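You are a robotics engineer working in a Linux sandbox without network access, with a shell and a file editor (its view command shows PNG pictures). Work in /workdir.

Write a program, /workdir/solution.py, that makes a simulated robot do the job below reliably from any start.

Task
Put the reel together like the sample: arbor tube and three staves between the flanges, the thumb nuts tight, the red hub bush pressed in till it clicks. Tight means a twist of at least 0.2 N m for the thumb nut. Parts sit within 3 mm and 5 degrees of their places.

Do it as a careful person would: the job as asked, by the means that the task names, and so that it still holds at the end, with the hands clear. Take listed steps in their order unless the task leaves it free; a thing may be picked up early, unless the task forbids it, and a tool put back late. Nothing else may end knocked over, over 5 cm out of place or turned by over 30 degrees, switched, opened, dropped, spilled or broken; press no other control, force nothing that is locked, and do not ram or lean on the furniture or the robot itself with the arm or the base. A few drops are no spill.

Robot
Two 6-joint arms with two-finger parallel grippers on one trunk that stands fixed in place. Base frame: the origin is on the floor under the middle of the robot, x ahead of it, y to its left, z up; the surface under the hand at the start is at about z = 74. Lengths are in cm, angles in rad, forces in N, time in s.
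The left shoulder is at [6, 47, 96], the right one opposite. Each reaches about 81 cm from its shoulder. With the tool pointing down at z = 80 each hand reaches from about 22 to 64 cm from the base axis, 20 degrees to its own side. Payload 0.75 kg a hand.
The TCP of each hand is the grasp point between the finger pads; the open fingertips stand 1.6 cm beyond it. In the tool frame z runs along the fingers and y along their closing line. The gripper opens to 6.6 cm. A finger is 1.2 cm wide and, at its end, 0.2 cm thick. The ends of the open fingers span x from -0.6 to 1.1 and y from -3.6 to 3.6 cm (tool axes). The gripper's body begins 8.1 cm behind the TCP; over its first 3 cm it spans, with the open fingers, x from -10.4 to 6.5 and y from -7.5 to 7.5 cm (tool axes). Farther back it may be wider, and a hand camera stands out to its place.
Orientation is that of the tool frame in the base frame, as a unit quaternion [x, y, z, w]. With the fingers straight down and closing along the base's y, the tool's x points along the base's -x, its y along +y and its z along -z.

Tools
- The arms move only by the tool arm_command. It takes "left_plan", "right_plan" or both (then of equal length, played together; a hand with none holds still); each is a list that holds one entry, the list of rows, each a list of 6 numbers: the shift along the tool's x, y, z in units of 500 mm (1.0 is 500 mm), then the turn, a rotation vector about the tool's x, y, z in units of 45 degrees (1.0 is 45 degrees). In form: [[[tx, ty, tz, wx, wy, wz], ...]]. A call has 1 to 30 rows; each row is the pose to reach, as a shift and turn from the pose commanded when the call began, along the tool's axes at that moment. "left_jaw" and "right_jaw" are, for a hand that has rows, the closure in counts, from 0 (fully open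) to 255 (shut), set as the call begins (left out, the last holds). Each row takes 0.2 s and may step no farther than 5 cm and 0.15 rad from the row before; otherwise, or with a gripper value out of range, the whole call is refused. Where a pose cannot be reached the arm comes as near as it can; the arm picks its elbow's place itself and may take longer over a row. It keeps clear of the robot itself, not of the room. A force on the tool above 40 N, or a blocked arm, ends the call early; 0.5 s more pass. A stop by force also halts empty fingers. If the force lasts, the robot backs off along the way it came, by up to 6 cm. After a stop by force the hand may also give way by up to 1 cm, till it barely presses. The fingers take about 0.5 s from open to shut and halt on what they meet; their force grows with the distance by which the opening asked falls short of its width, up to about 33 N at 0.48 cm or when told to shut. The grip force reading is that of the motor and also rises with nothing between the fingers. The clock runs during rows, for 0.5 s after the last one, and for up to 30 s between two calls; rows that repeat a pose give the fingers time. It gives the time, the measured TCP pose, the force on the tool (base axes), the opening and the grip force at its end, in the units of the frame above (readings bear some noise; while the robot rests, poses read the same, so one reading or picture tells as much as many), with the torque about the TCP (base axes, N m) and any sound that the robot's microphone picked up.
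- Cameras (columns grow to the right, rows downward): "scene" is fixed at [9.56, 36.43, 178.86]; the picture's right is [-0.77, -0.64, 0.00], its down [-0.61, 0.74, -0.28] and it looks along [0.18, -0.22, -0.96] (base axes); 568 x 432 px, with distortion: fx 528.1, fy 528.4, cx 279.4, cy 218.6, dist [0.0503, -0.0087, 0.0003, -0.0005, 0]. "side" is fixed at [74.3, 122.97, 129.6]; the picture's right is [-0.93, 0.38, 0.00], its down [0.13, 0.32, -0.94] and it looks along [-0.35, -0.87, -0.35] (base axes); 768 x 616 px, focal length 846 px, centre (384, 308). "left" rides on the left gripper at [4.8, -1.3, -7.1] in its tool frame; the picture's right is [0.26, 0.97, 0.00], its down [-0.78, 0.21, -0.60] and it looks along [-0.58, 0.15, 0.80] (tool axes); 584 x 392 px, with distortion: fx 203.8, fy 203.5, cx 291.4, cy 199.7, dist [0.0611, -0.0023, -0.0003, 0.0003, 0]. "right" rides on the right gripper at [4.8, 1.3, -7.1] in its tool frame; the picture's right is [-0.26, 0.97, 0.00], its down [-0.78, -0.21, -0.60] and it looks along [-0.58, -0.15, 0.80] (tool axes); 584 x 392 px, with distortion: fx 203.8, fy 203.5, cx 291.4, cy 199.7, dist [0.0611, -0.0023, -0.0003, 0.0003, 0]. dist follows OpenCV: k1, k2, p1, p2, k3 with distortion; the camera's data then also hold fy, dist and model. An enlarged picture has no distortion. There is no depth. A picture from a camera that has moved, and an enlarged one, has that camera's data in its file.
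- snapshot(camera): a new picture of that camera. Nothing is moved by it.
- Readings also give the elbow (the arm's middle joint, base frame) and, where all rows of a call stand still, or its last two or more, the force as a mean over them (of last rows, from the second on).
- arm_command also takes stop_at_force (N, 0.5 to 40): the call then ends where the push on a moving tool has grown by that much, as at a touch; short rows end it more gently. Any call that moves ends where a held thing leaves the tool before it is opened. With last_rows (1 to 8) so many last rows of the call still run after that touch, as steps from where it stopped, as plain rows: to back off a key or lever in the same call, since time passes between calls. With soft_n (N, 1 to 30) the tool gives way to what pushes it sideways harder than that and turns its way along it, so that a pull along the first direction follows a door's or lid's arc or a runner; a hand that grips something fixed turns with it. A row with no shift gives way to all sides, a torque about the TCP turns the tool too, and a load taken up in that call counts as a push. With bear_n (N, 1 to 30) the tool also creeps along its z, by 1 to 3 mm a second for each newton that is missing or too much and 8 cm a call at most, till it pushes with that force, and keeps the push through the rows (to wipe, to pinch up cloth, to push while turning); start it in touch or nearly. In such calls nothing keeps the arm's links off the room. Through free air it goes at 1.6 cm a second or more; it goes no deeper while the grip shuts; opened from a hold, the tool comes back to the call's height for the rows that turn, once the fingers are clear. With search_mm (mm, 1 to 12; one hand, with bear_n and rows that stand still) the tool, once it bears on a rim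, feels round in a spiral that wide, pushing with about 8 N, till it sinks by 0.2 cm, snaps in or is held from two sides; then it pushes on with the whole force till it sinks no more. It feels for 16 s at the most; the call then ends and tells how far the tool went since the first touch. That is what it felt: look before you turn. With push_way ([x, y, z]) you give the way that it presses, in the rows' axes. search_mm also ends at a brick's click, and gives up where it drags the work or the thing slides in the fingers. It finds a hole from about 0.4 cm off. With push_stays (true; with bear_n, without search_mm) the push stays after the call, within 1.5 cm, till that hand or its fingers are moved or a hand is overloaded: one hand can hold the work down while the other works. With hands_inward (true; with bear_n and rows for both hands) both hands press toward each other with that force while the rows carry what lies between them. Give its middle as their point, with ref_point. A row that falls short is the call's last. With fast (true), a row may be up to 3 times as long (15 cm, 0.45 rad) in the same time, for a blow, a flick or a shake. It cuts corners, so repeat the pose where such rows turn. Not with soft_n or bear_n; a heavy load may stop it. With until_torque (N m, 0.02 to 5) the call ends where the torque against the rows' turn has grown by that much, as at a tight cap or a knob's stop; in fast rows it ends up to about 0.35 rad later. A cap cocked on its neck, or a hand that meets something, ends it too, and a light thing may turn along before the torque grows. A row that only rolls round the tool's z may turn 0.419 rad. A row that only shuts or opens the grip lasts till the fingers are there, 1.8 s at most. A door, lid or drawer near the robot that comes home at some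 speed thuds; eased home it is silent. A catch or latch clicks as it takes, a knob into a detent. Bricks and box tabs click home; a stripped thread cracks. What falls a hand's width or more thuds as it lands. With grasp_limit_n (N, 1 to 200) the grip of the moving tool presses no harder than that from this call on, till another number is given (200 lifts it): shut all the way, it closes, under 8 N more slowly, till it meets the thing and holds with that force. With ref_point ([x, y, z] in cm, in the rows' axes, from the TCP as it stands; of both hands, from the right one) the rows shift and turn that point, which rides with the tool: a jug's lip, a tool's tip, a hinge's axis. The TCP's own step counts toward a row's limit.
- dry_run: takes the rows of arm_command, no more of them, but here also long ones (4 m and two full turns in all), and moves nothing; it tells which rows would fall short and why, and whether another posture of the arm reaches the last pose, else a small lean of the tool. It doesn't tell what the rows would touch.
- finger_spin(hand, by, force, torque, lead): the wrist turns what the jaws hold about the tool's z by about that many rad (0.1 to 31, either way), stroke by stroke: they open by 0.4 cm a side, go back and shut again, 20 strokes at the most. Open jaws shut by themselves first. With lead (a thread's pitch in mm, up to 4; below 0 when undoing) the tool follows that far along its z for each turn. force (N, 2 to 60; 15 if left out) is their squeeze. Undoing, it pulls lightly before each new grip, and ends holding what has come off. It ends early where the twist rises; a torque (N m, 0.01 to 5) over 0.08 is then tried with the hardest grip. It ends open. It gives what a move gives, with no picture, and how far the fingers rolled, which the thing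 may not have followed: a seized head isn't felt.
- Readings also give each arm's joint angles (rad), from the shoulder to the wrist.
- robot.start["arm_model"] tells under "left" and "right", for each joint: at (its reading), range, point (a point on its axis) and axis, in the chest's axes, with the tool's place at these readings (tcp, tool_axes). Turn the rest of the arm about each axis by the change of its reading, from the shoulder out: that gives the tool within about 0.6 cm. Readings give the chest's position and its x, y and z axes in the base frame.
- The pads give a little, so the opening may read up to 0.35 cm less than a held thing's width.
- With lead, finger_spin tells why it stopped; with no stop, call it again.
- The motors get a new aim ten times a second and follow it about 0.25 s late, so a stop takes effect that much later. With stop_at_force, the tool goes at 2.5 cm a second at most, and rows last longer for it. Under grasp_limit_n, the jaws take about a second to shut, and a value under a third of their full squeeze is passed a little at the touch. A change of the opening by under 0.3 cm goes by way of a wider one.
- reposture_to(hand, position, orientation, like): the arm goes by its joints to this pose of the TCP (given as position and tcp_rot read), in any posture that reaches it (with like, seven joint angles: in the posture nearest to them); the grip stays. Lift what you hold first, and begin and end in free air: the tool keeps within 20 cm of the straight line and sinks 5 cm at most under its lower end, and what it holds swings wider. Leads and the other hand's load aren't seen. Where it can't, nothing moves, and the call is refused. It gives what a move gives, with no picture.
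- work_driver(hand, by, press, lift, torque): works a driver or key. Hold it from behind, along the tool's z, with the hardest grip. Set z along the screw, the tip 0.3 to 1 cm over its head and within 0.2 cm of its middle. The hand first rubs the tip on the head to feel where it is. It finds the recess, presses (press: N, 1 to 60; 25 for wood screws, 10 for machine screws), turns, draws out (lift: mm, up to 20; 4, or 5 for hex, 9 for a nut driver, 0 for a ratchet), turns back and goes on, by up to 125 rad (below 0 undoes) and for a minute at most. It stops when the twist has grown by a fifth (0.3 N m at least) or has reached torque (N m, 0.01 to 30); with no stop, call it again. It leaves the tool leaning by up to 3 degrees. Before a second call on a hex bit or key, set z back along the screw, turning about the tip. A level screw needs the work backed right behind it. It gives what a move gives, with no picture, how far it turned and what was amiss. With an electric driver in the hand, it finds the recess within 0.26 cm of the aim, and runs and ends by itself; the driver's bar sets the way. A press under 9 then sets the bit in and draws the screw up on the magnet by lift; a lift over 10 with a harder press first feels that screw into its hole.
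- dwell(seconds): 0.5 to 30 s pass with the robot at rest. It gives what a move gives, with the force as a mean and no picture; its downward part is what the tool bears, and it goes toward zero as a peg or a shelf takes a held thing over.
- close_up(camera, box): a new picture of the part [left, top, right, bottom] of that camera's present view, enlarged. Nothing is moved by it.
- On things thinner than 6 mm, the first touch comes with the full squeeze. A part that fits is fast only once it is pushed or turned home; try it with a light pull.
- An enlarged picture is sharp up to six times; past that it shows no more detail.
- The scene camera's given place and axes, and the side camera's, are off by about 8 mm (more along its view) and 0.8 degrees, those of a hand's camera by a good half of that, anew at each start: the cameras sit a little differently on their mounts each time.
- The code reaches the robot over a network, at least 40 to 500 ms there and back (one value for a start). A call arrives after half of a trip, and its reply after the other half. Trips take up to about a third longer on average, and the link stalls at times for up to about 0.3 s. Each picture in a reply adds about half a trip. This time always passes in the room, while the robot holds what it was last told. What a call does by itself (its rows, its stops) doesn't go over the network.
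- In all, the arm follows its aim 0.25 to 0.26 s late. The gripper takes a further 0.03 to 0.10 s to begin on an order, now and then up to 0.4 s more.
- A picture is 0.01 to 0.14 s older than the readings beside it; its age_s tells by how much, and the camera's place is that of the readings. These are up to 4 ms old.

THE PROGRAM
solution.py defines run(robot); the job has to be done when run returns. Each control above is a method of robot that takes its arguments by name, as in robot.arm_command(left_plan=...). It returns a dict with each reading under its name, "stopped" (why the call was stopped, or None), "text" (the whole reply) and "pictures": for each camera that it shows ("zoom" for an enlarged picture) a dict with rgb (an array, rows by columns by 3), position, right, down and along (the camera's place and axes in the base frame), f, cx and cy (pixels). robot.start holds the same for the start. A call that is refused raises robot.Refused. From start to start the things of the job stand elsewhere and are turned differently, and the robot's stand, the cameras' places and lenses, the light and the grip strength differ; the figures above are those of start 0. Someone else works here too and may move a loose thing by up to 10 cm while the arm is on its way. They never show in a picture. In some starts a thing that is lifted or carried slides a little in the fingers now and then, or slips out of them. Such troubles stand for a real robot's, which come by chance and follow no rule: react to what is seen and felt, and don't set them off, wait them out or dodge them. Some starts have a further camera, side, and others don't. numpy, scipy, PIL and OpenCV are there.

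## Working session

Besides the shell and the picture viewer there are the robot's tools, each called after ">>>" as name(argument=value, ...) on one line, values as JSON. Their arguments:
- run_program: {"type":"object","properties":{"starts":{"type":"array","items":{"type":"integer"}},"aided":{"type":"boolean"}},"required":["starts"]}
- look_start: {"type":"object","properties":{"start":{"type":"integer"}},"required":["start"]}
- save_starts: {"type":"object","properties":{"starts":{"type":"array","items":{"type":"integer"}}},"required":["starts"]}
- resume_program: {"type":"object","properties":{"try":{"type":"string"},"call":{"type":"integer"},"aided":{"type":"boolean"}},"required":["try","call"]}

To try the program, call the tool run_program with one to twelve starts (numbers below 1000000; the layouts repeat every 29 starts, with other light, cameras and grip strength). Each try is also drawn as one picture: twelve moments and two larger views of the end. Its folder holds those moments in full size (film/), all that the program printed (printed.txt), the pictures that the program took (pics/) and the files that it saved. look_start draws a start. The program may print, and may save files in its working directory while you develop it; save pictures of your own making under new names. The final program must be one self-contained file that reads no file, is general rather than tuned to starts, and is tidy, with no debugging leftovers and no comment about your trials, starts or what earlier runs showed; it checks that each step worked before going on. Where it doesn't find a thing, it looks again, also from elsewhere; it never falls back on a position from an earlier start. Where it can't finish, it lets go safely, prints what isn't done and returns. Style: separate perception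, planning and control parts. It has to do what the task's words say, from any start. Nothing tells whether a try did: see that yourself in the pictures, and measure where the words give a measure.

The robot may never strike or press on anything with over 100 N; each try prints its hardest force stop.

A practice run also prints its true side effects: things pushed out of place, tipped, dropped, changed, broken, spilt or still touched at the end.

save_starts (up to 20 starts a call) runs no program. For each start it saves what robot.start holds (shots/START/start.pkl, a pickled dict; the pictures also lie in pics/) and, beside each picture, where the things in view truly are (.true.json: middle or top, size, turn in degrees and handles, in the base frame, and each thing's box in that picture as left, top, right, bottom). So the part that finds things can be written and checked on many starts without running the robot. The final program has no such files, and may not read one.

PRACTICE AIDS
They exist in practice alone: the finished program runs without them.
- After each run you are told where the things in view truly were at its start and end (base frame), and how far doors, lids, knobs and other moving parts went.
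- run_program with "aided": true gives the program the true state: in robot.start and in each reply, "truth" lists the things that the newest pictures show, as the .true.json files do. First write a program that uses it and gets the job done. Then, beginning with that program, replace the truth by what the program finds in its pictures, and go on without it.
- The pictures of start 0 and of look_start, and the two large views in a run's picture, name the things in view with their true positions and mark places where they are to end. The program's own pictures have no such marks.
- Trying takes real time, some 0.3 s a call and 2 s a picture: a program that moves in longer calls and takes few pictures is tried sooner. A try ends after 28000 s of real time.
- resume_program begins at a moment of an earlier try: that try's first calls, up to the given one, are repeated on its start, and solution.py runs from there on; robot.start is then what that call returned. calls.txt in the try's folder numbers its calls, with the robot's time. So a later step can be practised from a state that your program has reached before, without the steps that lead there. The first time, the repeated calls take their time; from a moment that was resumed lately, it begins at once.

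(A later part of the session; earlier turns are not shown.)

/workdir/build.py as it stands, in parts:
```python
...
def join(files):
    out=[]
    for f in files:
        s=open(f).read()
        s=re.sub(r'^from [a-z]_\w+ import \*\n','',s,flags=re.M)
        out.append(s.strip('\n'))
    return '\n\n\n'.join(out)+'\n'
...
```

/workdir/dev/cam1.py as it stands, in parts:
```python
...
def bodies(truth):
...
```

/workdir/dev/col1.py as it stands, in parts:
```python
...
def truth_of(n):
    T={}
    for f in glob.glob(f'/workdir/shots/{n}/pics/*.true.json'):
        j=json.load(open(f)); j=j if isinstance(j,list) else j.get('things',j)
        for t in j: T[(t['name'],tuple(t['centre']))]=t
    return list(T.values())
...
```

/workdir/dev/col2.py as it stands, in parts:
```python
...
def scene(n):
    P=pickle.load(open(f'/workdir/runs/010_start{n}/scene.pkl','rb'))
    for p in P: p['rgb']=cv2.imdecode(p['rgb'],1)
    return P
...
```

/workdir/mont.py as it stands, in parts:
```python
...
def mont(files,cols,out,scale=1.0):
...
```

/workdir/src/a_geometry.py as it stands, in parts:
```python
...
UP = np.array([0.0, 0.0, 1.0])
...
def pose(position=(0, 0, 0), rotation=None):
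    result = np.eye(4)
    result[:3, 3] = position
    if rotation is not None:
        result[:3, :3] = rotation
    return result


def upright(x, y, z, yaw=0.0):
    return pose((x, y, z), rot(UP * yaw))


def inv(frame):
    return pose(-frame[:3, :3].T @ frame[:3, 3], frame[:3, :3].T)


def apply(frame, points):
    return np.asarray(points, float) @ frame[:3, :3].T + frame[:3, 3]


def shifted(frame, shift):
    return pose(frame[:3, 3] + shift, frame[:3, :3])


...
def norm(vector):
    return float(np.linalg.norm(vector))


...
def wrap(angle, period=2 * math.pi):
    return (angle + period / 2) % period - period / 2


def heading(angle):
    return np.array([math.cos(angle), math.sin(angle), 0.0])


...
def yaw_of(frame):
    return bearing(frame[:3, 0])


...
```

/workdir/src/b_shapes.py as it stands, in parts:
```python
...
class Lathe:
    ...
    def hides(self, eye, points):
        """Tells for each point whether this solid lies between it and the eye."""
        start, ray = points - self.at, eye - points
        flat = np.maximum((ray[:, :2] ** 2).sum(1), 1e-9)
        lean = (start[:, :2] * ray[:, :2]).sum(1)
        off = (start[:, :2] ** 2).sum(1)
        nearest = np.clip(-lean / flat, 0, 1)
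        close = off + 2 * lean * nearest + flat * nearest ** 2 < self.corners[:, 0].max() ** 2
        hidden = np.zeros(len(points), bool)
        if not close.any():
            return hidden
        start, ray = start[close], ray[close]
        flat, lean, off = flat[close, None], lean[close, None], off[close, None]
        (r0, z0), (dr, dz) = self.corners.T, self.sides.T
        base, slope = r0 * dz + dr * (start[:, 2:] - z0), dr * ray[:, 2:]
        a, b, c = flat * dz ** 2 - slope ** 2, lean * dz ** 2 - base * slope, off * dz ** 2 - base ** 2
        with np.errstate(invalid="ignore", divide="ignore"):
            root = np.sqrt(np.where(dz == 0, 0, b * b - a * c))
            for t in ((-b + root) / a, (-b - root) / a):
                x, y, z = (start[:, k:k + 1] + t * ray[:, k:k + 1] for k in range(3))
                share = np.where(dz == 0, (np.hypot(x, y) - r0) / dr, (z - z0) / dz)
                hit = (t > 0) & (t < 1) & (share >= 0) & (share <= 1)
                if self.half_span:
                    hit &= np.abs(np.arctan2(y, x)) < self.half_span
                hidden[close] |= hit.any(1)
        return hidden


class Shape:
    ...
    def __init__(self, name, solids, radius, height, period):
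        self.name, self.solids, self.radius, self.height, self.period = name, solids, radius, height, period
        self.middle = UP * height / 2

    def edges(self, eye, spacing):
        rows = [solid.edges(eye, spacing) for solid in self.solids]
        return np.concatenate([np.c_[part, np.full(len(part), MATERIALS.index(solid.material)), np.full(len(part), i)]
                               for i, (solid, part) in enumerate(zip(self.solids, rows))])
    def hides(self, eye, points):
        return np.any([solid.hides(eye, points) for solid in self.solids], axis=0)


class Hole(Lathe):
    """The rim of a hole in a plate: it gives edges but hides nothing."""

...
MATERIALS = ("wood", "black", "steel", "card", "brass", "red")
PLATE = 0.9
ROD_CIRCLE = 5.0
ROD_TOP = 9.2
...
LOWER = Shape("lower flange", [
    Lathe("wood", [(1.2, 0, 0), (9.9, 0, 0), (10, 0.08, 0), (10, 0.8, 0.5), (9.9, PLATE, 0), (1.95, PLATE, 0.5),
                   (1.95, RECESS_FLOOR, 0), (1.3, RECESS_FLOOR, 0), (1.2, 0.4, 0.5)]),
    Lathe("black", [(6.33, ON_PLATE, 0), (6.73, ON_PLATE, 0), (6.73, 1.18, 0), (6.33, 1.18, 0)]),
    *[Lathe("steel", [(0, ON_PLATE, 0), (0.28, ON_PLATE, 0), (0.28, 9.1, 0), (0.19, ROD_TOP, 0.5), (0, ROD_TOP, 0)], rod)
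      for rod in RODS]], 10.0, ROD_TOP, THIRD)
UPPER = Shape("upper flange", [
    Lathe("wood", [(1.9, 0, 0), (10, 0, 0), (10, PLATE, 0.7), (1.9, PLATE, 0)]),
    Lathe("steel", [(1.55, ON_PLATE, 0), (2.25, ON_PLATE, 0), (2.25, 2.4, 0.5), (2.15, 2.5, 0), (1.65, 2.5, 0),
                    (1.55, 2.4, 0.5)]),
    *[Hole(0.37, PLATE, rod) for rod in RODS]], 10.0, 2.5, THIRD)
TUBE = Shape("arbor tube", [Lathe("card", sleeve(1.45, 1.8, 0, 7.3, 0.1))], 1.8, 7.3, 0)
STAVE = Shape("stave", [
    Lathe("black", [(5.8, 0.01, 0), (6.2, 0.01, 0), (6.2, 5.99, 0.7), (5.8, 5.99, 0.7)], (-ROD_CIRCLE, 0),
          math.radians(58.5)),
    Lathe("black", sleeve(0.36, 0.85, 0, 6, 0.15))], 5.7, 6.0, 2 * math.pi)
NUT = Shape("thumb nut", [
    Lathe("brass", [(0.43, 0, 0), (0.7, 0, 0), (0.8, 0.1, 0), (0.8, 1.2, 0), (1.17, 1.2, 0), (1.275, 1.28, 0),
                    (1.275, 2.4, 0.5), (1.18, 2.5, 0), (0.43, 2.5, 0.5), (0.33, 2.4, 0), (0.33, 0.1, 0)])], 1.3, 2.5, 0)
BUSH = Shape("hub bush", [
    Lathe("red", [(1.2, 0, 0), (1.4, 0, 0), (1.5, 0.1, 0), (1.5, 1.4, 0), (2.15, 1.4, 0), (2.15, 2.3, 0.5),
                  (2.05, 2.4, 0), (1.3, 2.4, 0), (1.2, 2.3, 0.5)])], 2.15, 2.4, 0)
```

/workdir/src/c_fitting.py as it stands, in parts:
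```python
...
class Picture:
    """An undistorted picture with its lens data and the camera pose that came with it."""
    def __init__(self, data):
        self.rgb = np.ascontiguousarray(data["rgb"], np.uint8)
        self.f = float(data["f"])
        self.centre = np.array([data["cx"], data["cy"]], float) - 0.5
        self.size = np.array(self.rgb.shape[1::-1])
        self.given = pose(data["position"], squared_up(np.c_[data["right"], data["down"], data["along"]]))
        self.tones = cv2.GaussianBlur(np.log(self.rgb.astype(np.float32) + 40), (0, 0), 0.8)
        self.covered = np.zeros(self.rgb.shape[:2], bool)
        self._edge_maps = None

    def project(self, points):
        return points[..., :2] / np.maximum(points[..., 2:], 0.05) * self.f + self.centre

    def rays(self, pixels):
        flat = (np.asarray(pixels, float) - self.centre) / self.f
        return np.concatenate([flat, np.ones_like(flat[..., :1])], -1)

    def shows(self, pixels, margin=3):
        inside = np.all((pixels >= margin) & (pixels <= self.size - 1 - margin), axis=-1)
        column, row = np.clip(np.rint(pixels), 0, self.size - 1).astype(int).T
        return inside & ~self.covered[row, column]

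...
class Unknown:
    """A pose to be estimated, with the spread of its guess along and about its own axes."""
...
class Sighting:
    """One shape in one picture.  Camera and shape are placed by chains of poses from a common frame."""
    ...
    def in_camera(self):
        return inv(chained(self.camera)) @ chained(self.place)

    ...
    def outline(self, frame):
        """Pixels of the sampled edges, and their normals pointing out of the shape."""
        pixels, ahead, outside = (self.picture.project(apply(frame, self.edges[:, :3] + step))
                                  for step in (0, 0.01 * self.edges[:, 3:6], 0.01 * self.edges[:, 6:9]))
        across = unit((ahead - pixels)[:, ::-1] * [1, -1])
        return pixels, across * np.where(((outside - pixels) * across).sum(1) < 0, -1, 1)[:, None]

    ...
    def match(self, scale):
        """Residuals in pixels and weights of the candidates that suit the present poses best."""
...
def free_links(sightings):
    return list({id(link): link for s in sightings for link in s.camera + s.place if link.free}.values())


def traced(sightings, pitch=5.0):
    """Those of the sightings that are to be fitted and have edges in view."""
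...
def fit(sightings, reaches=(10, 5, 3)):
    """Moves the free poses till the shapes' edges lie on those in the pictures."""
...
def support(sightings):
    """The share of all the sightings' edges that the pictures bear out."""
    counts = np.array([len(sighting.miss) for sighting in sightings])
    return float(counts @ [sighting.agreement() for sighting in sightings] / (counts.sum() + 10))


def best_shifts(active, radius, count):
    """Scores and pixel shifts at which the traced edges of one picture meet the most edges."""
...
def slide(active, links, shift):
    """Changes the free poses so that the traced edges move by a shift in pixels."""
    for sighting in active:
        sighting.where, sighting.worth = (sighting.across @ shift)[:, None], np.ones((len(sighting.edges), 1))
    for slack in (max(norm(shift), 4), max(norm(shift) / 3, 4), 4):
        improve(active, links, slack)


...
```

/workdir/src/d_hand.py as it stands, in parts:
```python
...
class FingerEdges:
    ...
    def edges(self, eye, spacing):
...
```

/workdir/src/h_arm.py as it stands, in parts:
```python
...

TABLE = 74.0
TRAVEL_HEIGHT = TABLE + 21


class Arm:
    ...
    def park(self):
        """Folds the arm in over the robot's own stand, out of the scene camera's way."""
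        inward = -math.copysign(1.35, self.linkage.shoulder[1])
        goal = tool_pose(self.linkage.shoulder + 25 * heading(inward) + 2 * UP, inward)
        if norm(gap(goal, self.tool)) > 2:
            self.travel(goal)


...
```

View /workdir/view/a.png

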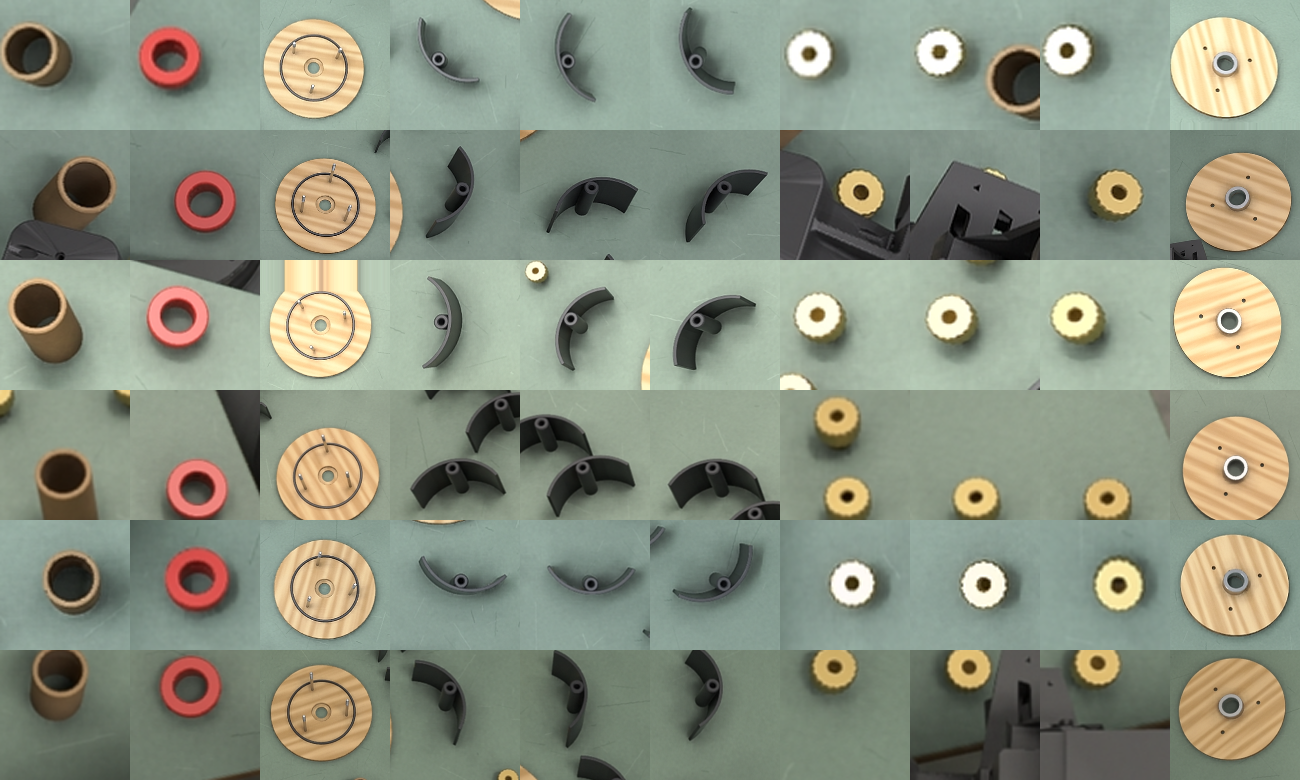

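```bash
cd /workdir && python - <<'EOF'
import re
def sub(f,a,b):
    s=open(f).read(); assert a in s,(f,a); open(f,'w').write(s.replace(a,b))
sub('src/h_arm.py','copysign(1.35','copysign(1.7')
sub('src/h_arm.py','TABLE = 74.0\n','')
sub('src/b_shapes.py','PLATE = 0.9\n','TABLE = 74.0\nPLATE = 0.9\n')
sub('src/b_shapes.py','''        return hidden


class Shape''','''        return hidden

    def distance(self, points):
        """How far points lie outside the ring, or sector of a ring, that bounds this solid."""
        points = points - self.at
        radius, past = np.hypot(points[:, 0], points[:, 1]), 0.0
        if self.half_span:
            past = np.maximum(np.abs(np.arctan2(points[:, 1], points[:, 0])) - self.half_span, 0)
        section = np.c_[radius * np.cos(past), points[:, 2]]
        outside = section - np.clip(section, self.corners.min(0), self.corners.max(0))
        return np.sqrt((outside ** 2).sum(1) + (radius * np.sin(past)) ** 2)


class Shape''')
sub('src/b_shapes.py','''for solid in self.solids], axis=0)
''','''for solid in self.solids], axis=0)

    def distance(self, points):
        return np.min([solid.distance(points) for solid in self.solids], axis=0)
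''')
sub('src/b_shapes.py','''        self.middle = UP * height / 2
''','''        self.middle = UP * height / 2
        self.material = solids[0].material
        self.hull = np.array([solid.at + heading(angle) * r + UP * z for solid in solids for r, z in solid.corners
                              for angle in np.linspace(-1, 1, 17) * (solid.half_span or math.pi)])
''')
sub('src/c_fitting.py','''        self.tones =''','''        self.pose = self.given
        self.tones =''')
sub('src/c_fitting.py','''    def shows(self''','''    def pixels_of(self, points):
        return self.project(apply(inv(self.pose), points))

    def pixels_per_cm(self, point):
        return self.f / max(apply(inv(self.pose), point)[2], 3.0)

    def point_at(self, pixel, height):
        ray = self.pose[:3, :3] @ self.rays(pixel)
        return self.pose[:3, 3] + ray * (height - self.pose[2, 3]) / min(ray[2], -0.01)

    def shows(self''')
EOF
cat > sub.py <<'EOF'
def sub(f,a,b,n=1):
    f='/workdir/'+f
    s=open(f).read(); assert s.count(a)>=1,(f,a); assert n==0 or s.count(a)==n,(f,a,s.count(a)); open(f,'w').write(s.replace(a,b))
def cut(f,a,b,new):
    f='/workdir/'+f
    s=open(f).read(); i=s.index(a); j=s.index(b,i+1) if b else len(s); open(f,'w').write(s[:i]+new+s[j:])
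EOF
cat > src/e_finding.py <<'EOF'
from d_hand import *
# ======================================================================
# Perception: finding parts
# ======================================================================


class Part:
    """A part and what is known of it: it lies loose, is in a hand (grip) or is on the reel (seat)."""

    def __init__(self, shape, place):
        self.shape, self.pose = shape, place
        self.grip = self.seat = None

    @property
    def centre(self):
        return apply(self.pose, self.shape.middle)

    @property
    def loose(self):
        return self.grip is None and self.seat is None


class Colours:
    """Masks of the pixels that may show the table and each material."""

    def __init__(self, picture):
        red, green, blue = np.moveaxis(picture.tones, 2, 0)
        greenness, warmth = green - (red + blue) / 2, red - blue
        greenish = (greenness > 0.04) & (green > red + 0.03) & (np.abs(warmth) < 0.15)
        if greenish.sum() < 100:
            greenish = ~picture.covered
        warmth = warmth - np.clip(np.median(warmth[greenish]), -0.1, 0.1)
        light = green - np.median(green[greenish])
        self.table = (greenness > 0.55 * np.median(greenness[greenish])) & (np.abs(warmth) < 0.1) & (light > -0.6)
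        ruddy = (red - green > 0.2) & (red - green > 2.2 * (green - blue))
        warm = (warmth > 0.14) & ~ruddy
        masks = {"red": ruddy, "wood": warm & (light > -0.3), "black": (light < -0.28) & ~warm & ~ruddy,
                 "card": warm & (red - green > 0.06), "brass": warm | ((light > 0.2) & ~self.table & ~ruddy)}
        self.masks = {name: mask & ~picture.covered for name, mask in masks.items()}


def opened(mask, size):
    size = max(int(size), 1) | 1
    return cv2.morphologyEx(mask.astype(np.uint8), cv2.MORPH_OPEN,
                            cv2.getStructuringElement(cv2.MORPH_ELLIPSE, (size, size))) > 0


def filled_hull(mask):
    """The convex hull of a mask's large patches."""
    _, labels, stats, _ = cv2.connectedComponentsWithStats(opened(mask, 7).astype(np.uint8))
    result = np.zeros(mask.shape, np.uint8)
    if len(stats) > 1:
        large = 1 + np.flatnonzero(stats[1:, -1] > 0.2 * stats[1:, -1].max())
        cv2.fillConvexPoly(result, cv2.convexHull(cv2.findNonZero(np.isin(labels, large).astype(np.uint8))), 1)
    return result > 0


def share_in(mask, picture, pixels):
    column, row = np.rint(pixels[picture.shows(pixels, 0)]).astype(int).T
    return mask[row, column].sum() / (len(row) + 1)


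def likeness(sighting, colours):
    """How well edges and colour bear out a fitted shape, from 0 to 1."""
    if len(sighting.miss) < 12:
        return 0.0
    pixels, across = sighting.outline(sighting.in_camera())
    rim = (sighting.edges[:, 10] > 0) & (sighting.edges[:, 12] == MATERIALS.index(sighting.shape.material))
    coloured = share_in(colours.masks[sighting.shape.material], sighting.picture, (pixels - 2.5 * across)[rim])
    return support([sighting]) * min(1.0, coloured / 0.6)


def bystanders(picture, parts):
    """Sightings that only serve to hide what lies behind them."""
    return [Sighting(picture, [Unknown(picture.pose)], part.shape, [Unknown(part.pose)], used=False) for part in parts]


def resting_sighting(picture, shape, place, rise=0.3):
    """A sighting of a part that may slide and turn on the table."""
    foot = pose(apply(place, shape.middle))
    turns = shape.period or abs(place[2, 2]) < 0.99
    slide_link = Unknown(foot, (2, 2, rise), (0.004, 0.004, 0.3 if turns else 0))
    return Sighting(picture, [Unknown(picture.pose)], shape, [slide_link, Unknown(inv(foot) @ place)])


def standing_poses(shape):
    return [upright(0, 0, TABLE, yaw) for yaw in np.arange(0, shape.period or 0.1, math.radians(12))]


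def best_match(picture, shape, spot, stances, others):
    """Likeness and pose of the best fit of a shape near a spot, over its ways to rest."""
    radius = picture.pixels_per_cm(spot) * np.clip(0.6 * shape.radius, 2.0, 4.0)
    around = bystanders(picture, [part for part in others if norm(part.centre - spot) < part.shape.radius + 14])
    trials = []
    for stance in stances:
        middle = apply(stance, shape.middle)
        place = shifted(stance, picture.point_at(picture.pixels_of(spot), middle[2]) - middle)
        sighting = resting_sighting(picture, shape, place, 0.008 * norm(picture.pose[:3, 3] - spot))
        if traced([sighting]):
            trials.append((*best_shifts([sighting], radius, 1)[0], sighting))
    best, colours = (0.0, None), Colours(picture)
    for _, shift, sighting in sorted(trials, key=lambda trial: -trial[0])[:3]:
        slide([sighting], free_links([sighting]), shift)
        fit([sighting] + around, (9, 5, 3))
        best = max(best, (likeness(sighting, colours), settled(sighting)), key=lambda match: match[0])
    return best


def settled(sighting):
    """The fitted pose of a resting part, moved along the line of sight onto its proper height."""
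    link, picture = sighting.place[0], sighting.picture
    middle = picture.point_at(picture.pixels_of(link.value[:3, 3]), link.guess[2, 3])
    return upright(*middle, yaw_of(link.value)) @ sighting.place[1].value


def erase(mask, picture, part):
    corners = cv2.convexHull(np.clip(picture.pixels_of(apply(part.pose, part.shape.hull)), -5000, 5000).astype(np.int32))
    cv2.fillConvexPoly(mask, corners, 0)
    cv2.polylines(mask, [corners], True, 0, 5)


def find(camera, overview, shape, count, known, stances=None):
    """Up to so many parts of a shape, other than the known ones, that a camera shows on the table."""
    colours = Colours(overview)
    scale = overview.f / (overview.pose[2, 3] - TABLE)
    mask = colours.masks[shape.material] & filled_hull(colours.table)
    bulky = opened(~opened(colours.table, 3 * scale) & ~opened(colours.table, 3) | (colours.table & ~opened(colours.table, 3 * scale) & (shape.material == "wood")), 10 * scale)
    mask = (mask & (bulky if shape.material == "wood" else ~cv2.dilate(bulky.astype(np.uint8), np.ones((5, 5))).astype(bool))).astype(np.float32)
    for part in known:
        erase(mask, overview, part)
    found = []
    for _ in range(count + 5):
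        density = cv2.GaussianBlur(mask, (0, 0), 0.45 * shape.radius * scale)
        if len(found) == count or density.max() < 0.04:
            break
        pixel = np.unravel_index(density.argmax(), density.shape)[::-1]
        cv2.circle(mask, tuple(map(int, pixel)), int(max(0.8 * shape.radius, 2) * scale), 0, -1)
        spot = overview.point_at(pixel, TABLE + (1 if shape.material == "wood" else shape.height / 2))
        picture = camera.shoot(spot, max(shape.radius + 5, 9))
        score, place = best_match(picture, shape, spot, stances or standing_poses(shape), known + found)
        if score > 0.62:
            found.append(Part(shape, place))
            found[-1].score = score
            erase(mask, overview, found[-1])
        else: print('   rej',shape.name,spot.round(),round(score,2))
    return found
EOF
python - <<'EOF'
import sys; sys.path.append('/workdir')
from sub import *
sub('src/b_shapes.py',"self.middle = UP * height / 2","self.middle = UP * solids[0].corners[:, 1].max() / 2")
EOF
cat > dev/det1.py <<'EOF'
from viz import *; from e_finding import *; from cam1 import bodies; from col1 import truth_of; from col2 import scene; import time
class Cam:
    def __init__(s,n): s.P=[Picture(p) for p in scene(n)]; s.n=0
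    def shoot(s,c,r):
        s.n+=1; return min(s.P[1:],key=lambda p:abs((p.pixels_of(c)/p.size-.5)).max())
ims=[]
for n in (10,11,18,6,15,23):
    c=Cam(n); B=bodies(truth_of(n)); known=[]; t=time.time()
    for sh,k in((LOWER,1),(UPPER,1),(BUSH,1),(TUBE,1),(STAVE,3),(NUT,3)): known+=find(c,c.P[0],sh,k,known)
    o=[]
    for p in known:
        u=min((u for sh,u in B if sh is p.shape),key=lambda u:norm(u.value[:3,3]-p.pose[:3,3]))
        d=p.pose[:2,3]-u.value[:2,3]
        if p.shape is LOWER: d0=d
        o.append('%s %.2f %.1f %d'%(p.shape.name[:5],p.score,norm(d-d0),np.degrees(wrap(yaw_of(p.pose)-yaw_of(u.value),p.shape.period or 1e-6))))
    print(n,c.n,'%.1fs'%(time.time()-t),' | '.join(o))
    C=Colours(c.P[0]); im=c.P[0].rgb[...,::-1].copy(); im[C.table]=(0,200,0); im[~filled_hull(C.table)]//=2; ims.append(im)
mont(ims,3,'view/a.png',.7)
EOF
python dev/det1.py
```

```text
   rej upper flange [78. -6. 75.] 0.5
10 11 1.7s lower 0.93 0.0 0 | upper 0.92 0.4 0 | hub b 0.75 0.2 0 | arbor 0.77 0.4 0 | stave 0.86 0.5 0 | stave 0.68 0.8 -4 | stave 0.63 0.4 -7 | thumb 0.68 0.6 0 | thumb 0.66 0.5 0 | thumb 0.75 0.4 0
   rej arbor tube [38. 20. 78.] 0.26
   rej arbor tube [35. 31. 78.] 0.15
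   rej arbor tube [30. 25. 78.] 0.13
   rej arbor tube [32. 20. 78.] 0.17
   rej arbor tube [41. 25. 78.] 0.11
   rej arbor tube [40. 29. 78.] 0.17
   rej thumb nut [43. 27. 75.] 0.17
   rej thumb nut [42. 21. 75.] 0.23
   rej thumb nut [40. 31. 75.] 0.14
   rej thumb nut [37. 18. 75.] 0.17
   rej thumb nut [35. 32. 75.] 0.24
   rej thumb nut [33. 22. 75.] 0.29
   rej thumb nut [32. 27. 75.] 0.19
   rej thumb nut [29. 24. 75.] 0.27
11 20 2.3s lower 0.95 0.0 1 | upper 0.74 49.7 11 | hub b 0.87 0.4 0 | stave 0.87 0.3 0 | stave 0.91 0.3 0 | stave 0.90 0.4 0
   rej arbor tube [49. 31. 78.] 0.15
   rej arbor tube [43. 25. 78.] 0.15
   rej arbor tube [47. 24. 78.] 0.23
   rej thumb nut [40. 25. 75.] 0.14
   rej thumb nut [40. 30. 75.] 0.42
   rej thumb nut [44. 21. 75.] 0.28
   rej thumb nut [43. 33. 75.] 0.25
   rej thumb nut [49. 21. 75.] 0.23
   rej thumb nut [47. 33. 75.] 0.17
   rej thumb nut [51. 25. 75.] 0.17
   rej thumb nut [51. 29. 75.] 0.25
18 18 2.1s lower 0.94 0.0 0 | upper 0.85 48.2 -26 | hub b 0.87 0.2 0 | arbor 0.85 0.2 0 | stave 0.91 0.3 0 | stave 0.89 0.2 0 | stave 0.87 0.1 0
6 10 1.8s lower 0.89 0.0 0 | upper 0.91 0.3 0 | hub b 0.84 0.2 0 | arbor 0.76 0.3 0 | stave 0.88 0.4 0 | stave 0.90 0.3 0 | stave 0.89 0.6 -1 | thumb 0.79 4.7 0 | thumb 0.76 0.5 0 | thumb 0.74 0.5 0
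   rej upper flange [76.  5. 75.] 0.39
   rej arbor tube [ 46. -35.  78.] 0.03
   rej stave [25. 30. 77.] 0.15
   rej stave [ 48. -20.  77.] 0.6
   rej stave [24. 39. 77.] 0.17
   rej stave [ 24. -20.  77.] 0.15
   rej stave [ 24. -27.  77.] 0.06
   rej stave [24. 24. 77.] 0.05
15 17 2.5s lower 0.95 0.0 0 | upper 0.92 0.3 0 | hub b 0.76 0.1 0 | arbor 0.81 0.2 0 | stave 0.90 0.3 0 | stave 0.88 0.2 0 | thumb 0.71 0.4 0 | thumb 0.70 0.3 0 | thumb 0.70 0.3 0
   rej upper flange [79. -9. 75.] 0.42
23 11 1.8s lower 0.95 0.0 1 | upper 0.86 0.5 1 | hub b 0.82 0.5 0 | arbor 0.83 0.4 0 | stave 0.87 0.4 1 | stave 0.88 0.8 1 | stave 0.89 0.5 1 | thumb 0.63 0.6 0 | thumb 0.63 0.7 0 | thumb 0.71 0.5 0
```

View /workdir/view/a.png

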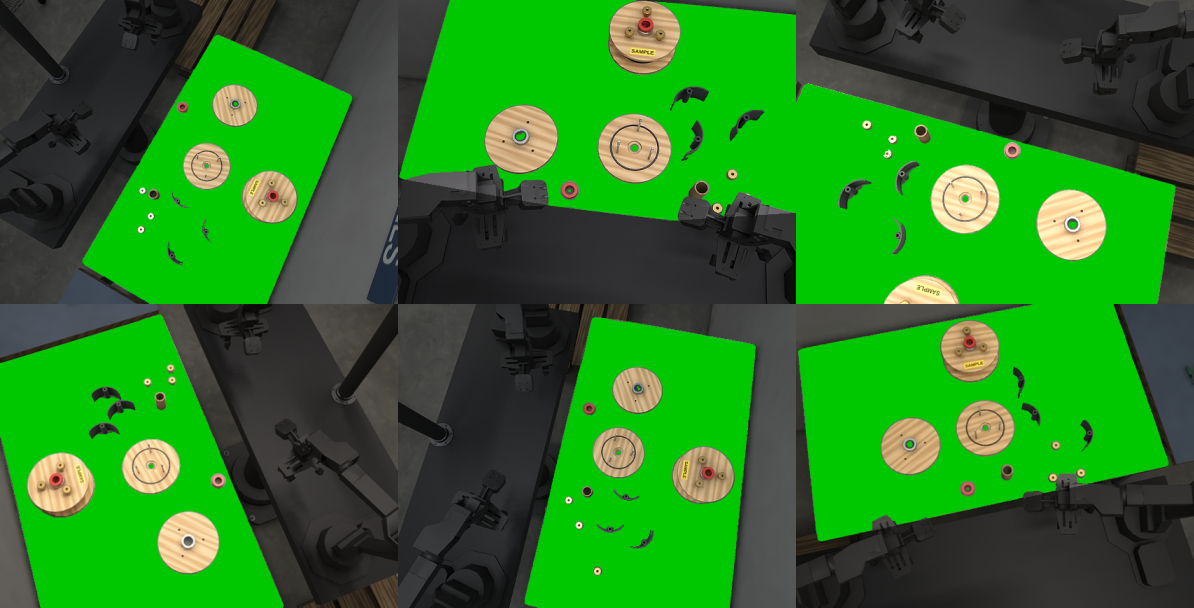

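```bash
cd /workdir && python - <<'EOF'
from sub import *
cut('src/e_finding.py','def find(camera','    for part in known:','''def discs(colours, scale):
    """A mask for each large wooden disc in a picture."""
    wood = opened(~opened(~opened(colours.masks["wood"], 1.5 * scale), 7 * scale), 7 * scale)
    count, labels = cv2.connectedComponents(wood.astype(np.uint8))
    return [cv2.dilate((labels == label).astype(np.uint8), np.ones((5, 5))) > 0 for label in range(1, count)
            if colours.table[labels == label].mean() < 0.2]


def find(camera, overview, shape, count, known, stances=None):
    """Up to so many parts of a shape, other than the known ones, that a camera shows on the table."""
    colours = Colours(overview)
    scale = overview.f / (overview.pose[2, 3] - TABLE)
    mask = colours.masks[shape.material] & filled_hull(colours.table)
    for disc in discs(colours, scale):
        is_sample = (colours.masks["red"] & disc).sum() > 6 * scale ** 2
        if is_sample or shape.material in ("card", "brass"):
            mask &= ~disc
    mask = mask.astype(np.float32)
''')
sub('src/e_finding.py','math.radians(12)','math.radians(8)')
sub('src/e_finding.py','if score > 0.62:','if score > 0.52 and overview.shows(overview.pixels_of(place[None, :3, 3]))[0]:')
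sub('dev/det1.py',"norm(u.value[:3,3]-p.pose[:3,3]))","norm(u.value[:2,3]-p.pose[:2,3]+(0 if p.shape is LOWER else d0)))")
EOF
python dev/det1.py
```

```text
10 10 1.5s lower 0.93 0.0 0 | upper 0.92 0.3 0 | hub b 0.75 0.2 0 | arbor 0.77 0.4 0 | stave 0.87 0.5 0 | stave 0.68 0.8 -4 | stave 0.63 0.4 -7 | thumb 0.68 0.6 0 | thumb 0.66 0.5 0 | thumb 0.75 0.4 0
   rej stave [23. 31. 77.] 0.26
   rej stave [22. 20. 77.] 0.16
   rej stave [ 25. -35.  77.] 0.25
   rej stave [ 22. -22.  77.] 0.2
   rej thumb nut [ 29. -36.  75.] 0.0
   rej thumb nut [69.  5. 75.] 0.19
   rej thumb nut [64.  3. 75.] 0.27
11 16 2.9s lower 0.95 0.0 1 | upper 0.93 0.5 0 | hub b 0.87 0.4 0 | arbor 0.74 0.3 0 | stave 0.88 0.3 0 | stave 0.91 0.3 0 | stave 0.90 0.4 0 | thumb 0.54 0.4 0 | thumb 0.79 0.3 0
   rej upper flange [79. -6. 75.] 0.78
18 11 2.1s lower 0.94 0.0 0 | upper 0.93 0.3 0 | hub b 0.87 0.2 0 | arbor 0.85 0.2 0 | stave 0.91 0.3 0 | stave 0.89 0.2 0 | stave 0.87 0.1 0 | thumb 0.81 0.2 0 | thumb 0.82 0.2 0 | thumb 0.82 0.2 0
6 10 1.7s lower 0.90 0.0 0 | upper 0.91 0.3 0 | hub b 0.84 0.2 0 | arbor 0.76 0.3 0 | stave 0.88 0.4 0 | stave 0.89 0.3 0 | stave 0.89 0.6 -1 | thumb 0.79 0.6 0 | thumb 0.76 0.5 0 | thumb 0.74 0.5 0
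   rej arbor tube [ 46. -35.  78.] 0.03
   rej stave [24. 30. 77.] 0.17
   rej stave [24. 39. 77.] 0.17
15 13 1.7s lower 0.95 0.0 0 | upper 0.91 0.3 0 | hub b 0.76 0.1 0 | arbor 0.81 0.2 0 | stave 0.90 0.3 0 | stave 0.89 0.2 0 | stave 0.63 0.1 -3 | thumb 0.71 0.4 0 | thumb 0.70 0.3 0 | thumb 0.70 0.3 0
   rej stave [24. 31. 77.] 0.33
   rej stave [ 25. -29.  77.] 0.33
23 12 2.2s lower 0.95 0.0 1 | upper 0.85 0.5 1 | hub b 0.82 0.5 0 | arbor 0.83 0.4 0 | stave 0.87 0.4 1 | stave 0.88 0.8 1 | stave 0.89 0.5 1 | thumb 0.63 0.6 0 | thumb 0.63 0.7 0 | thumb 0.71 0.5 0
```

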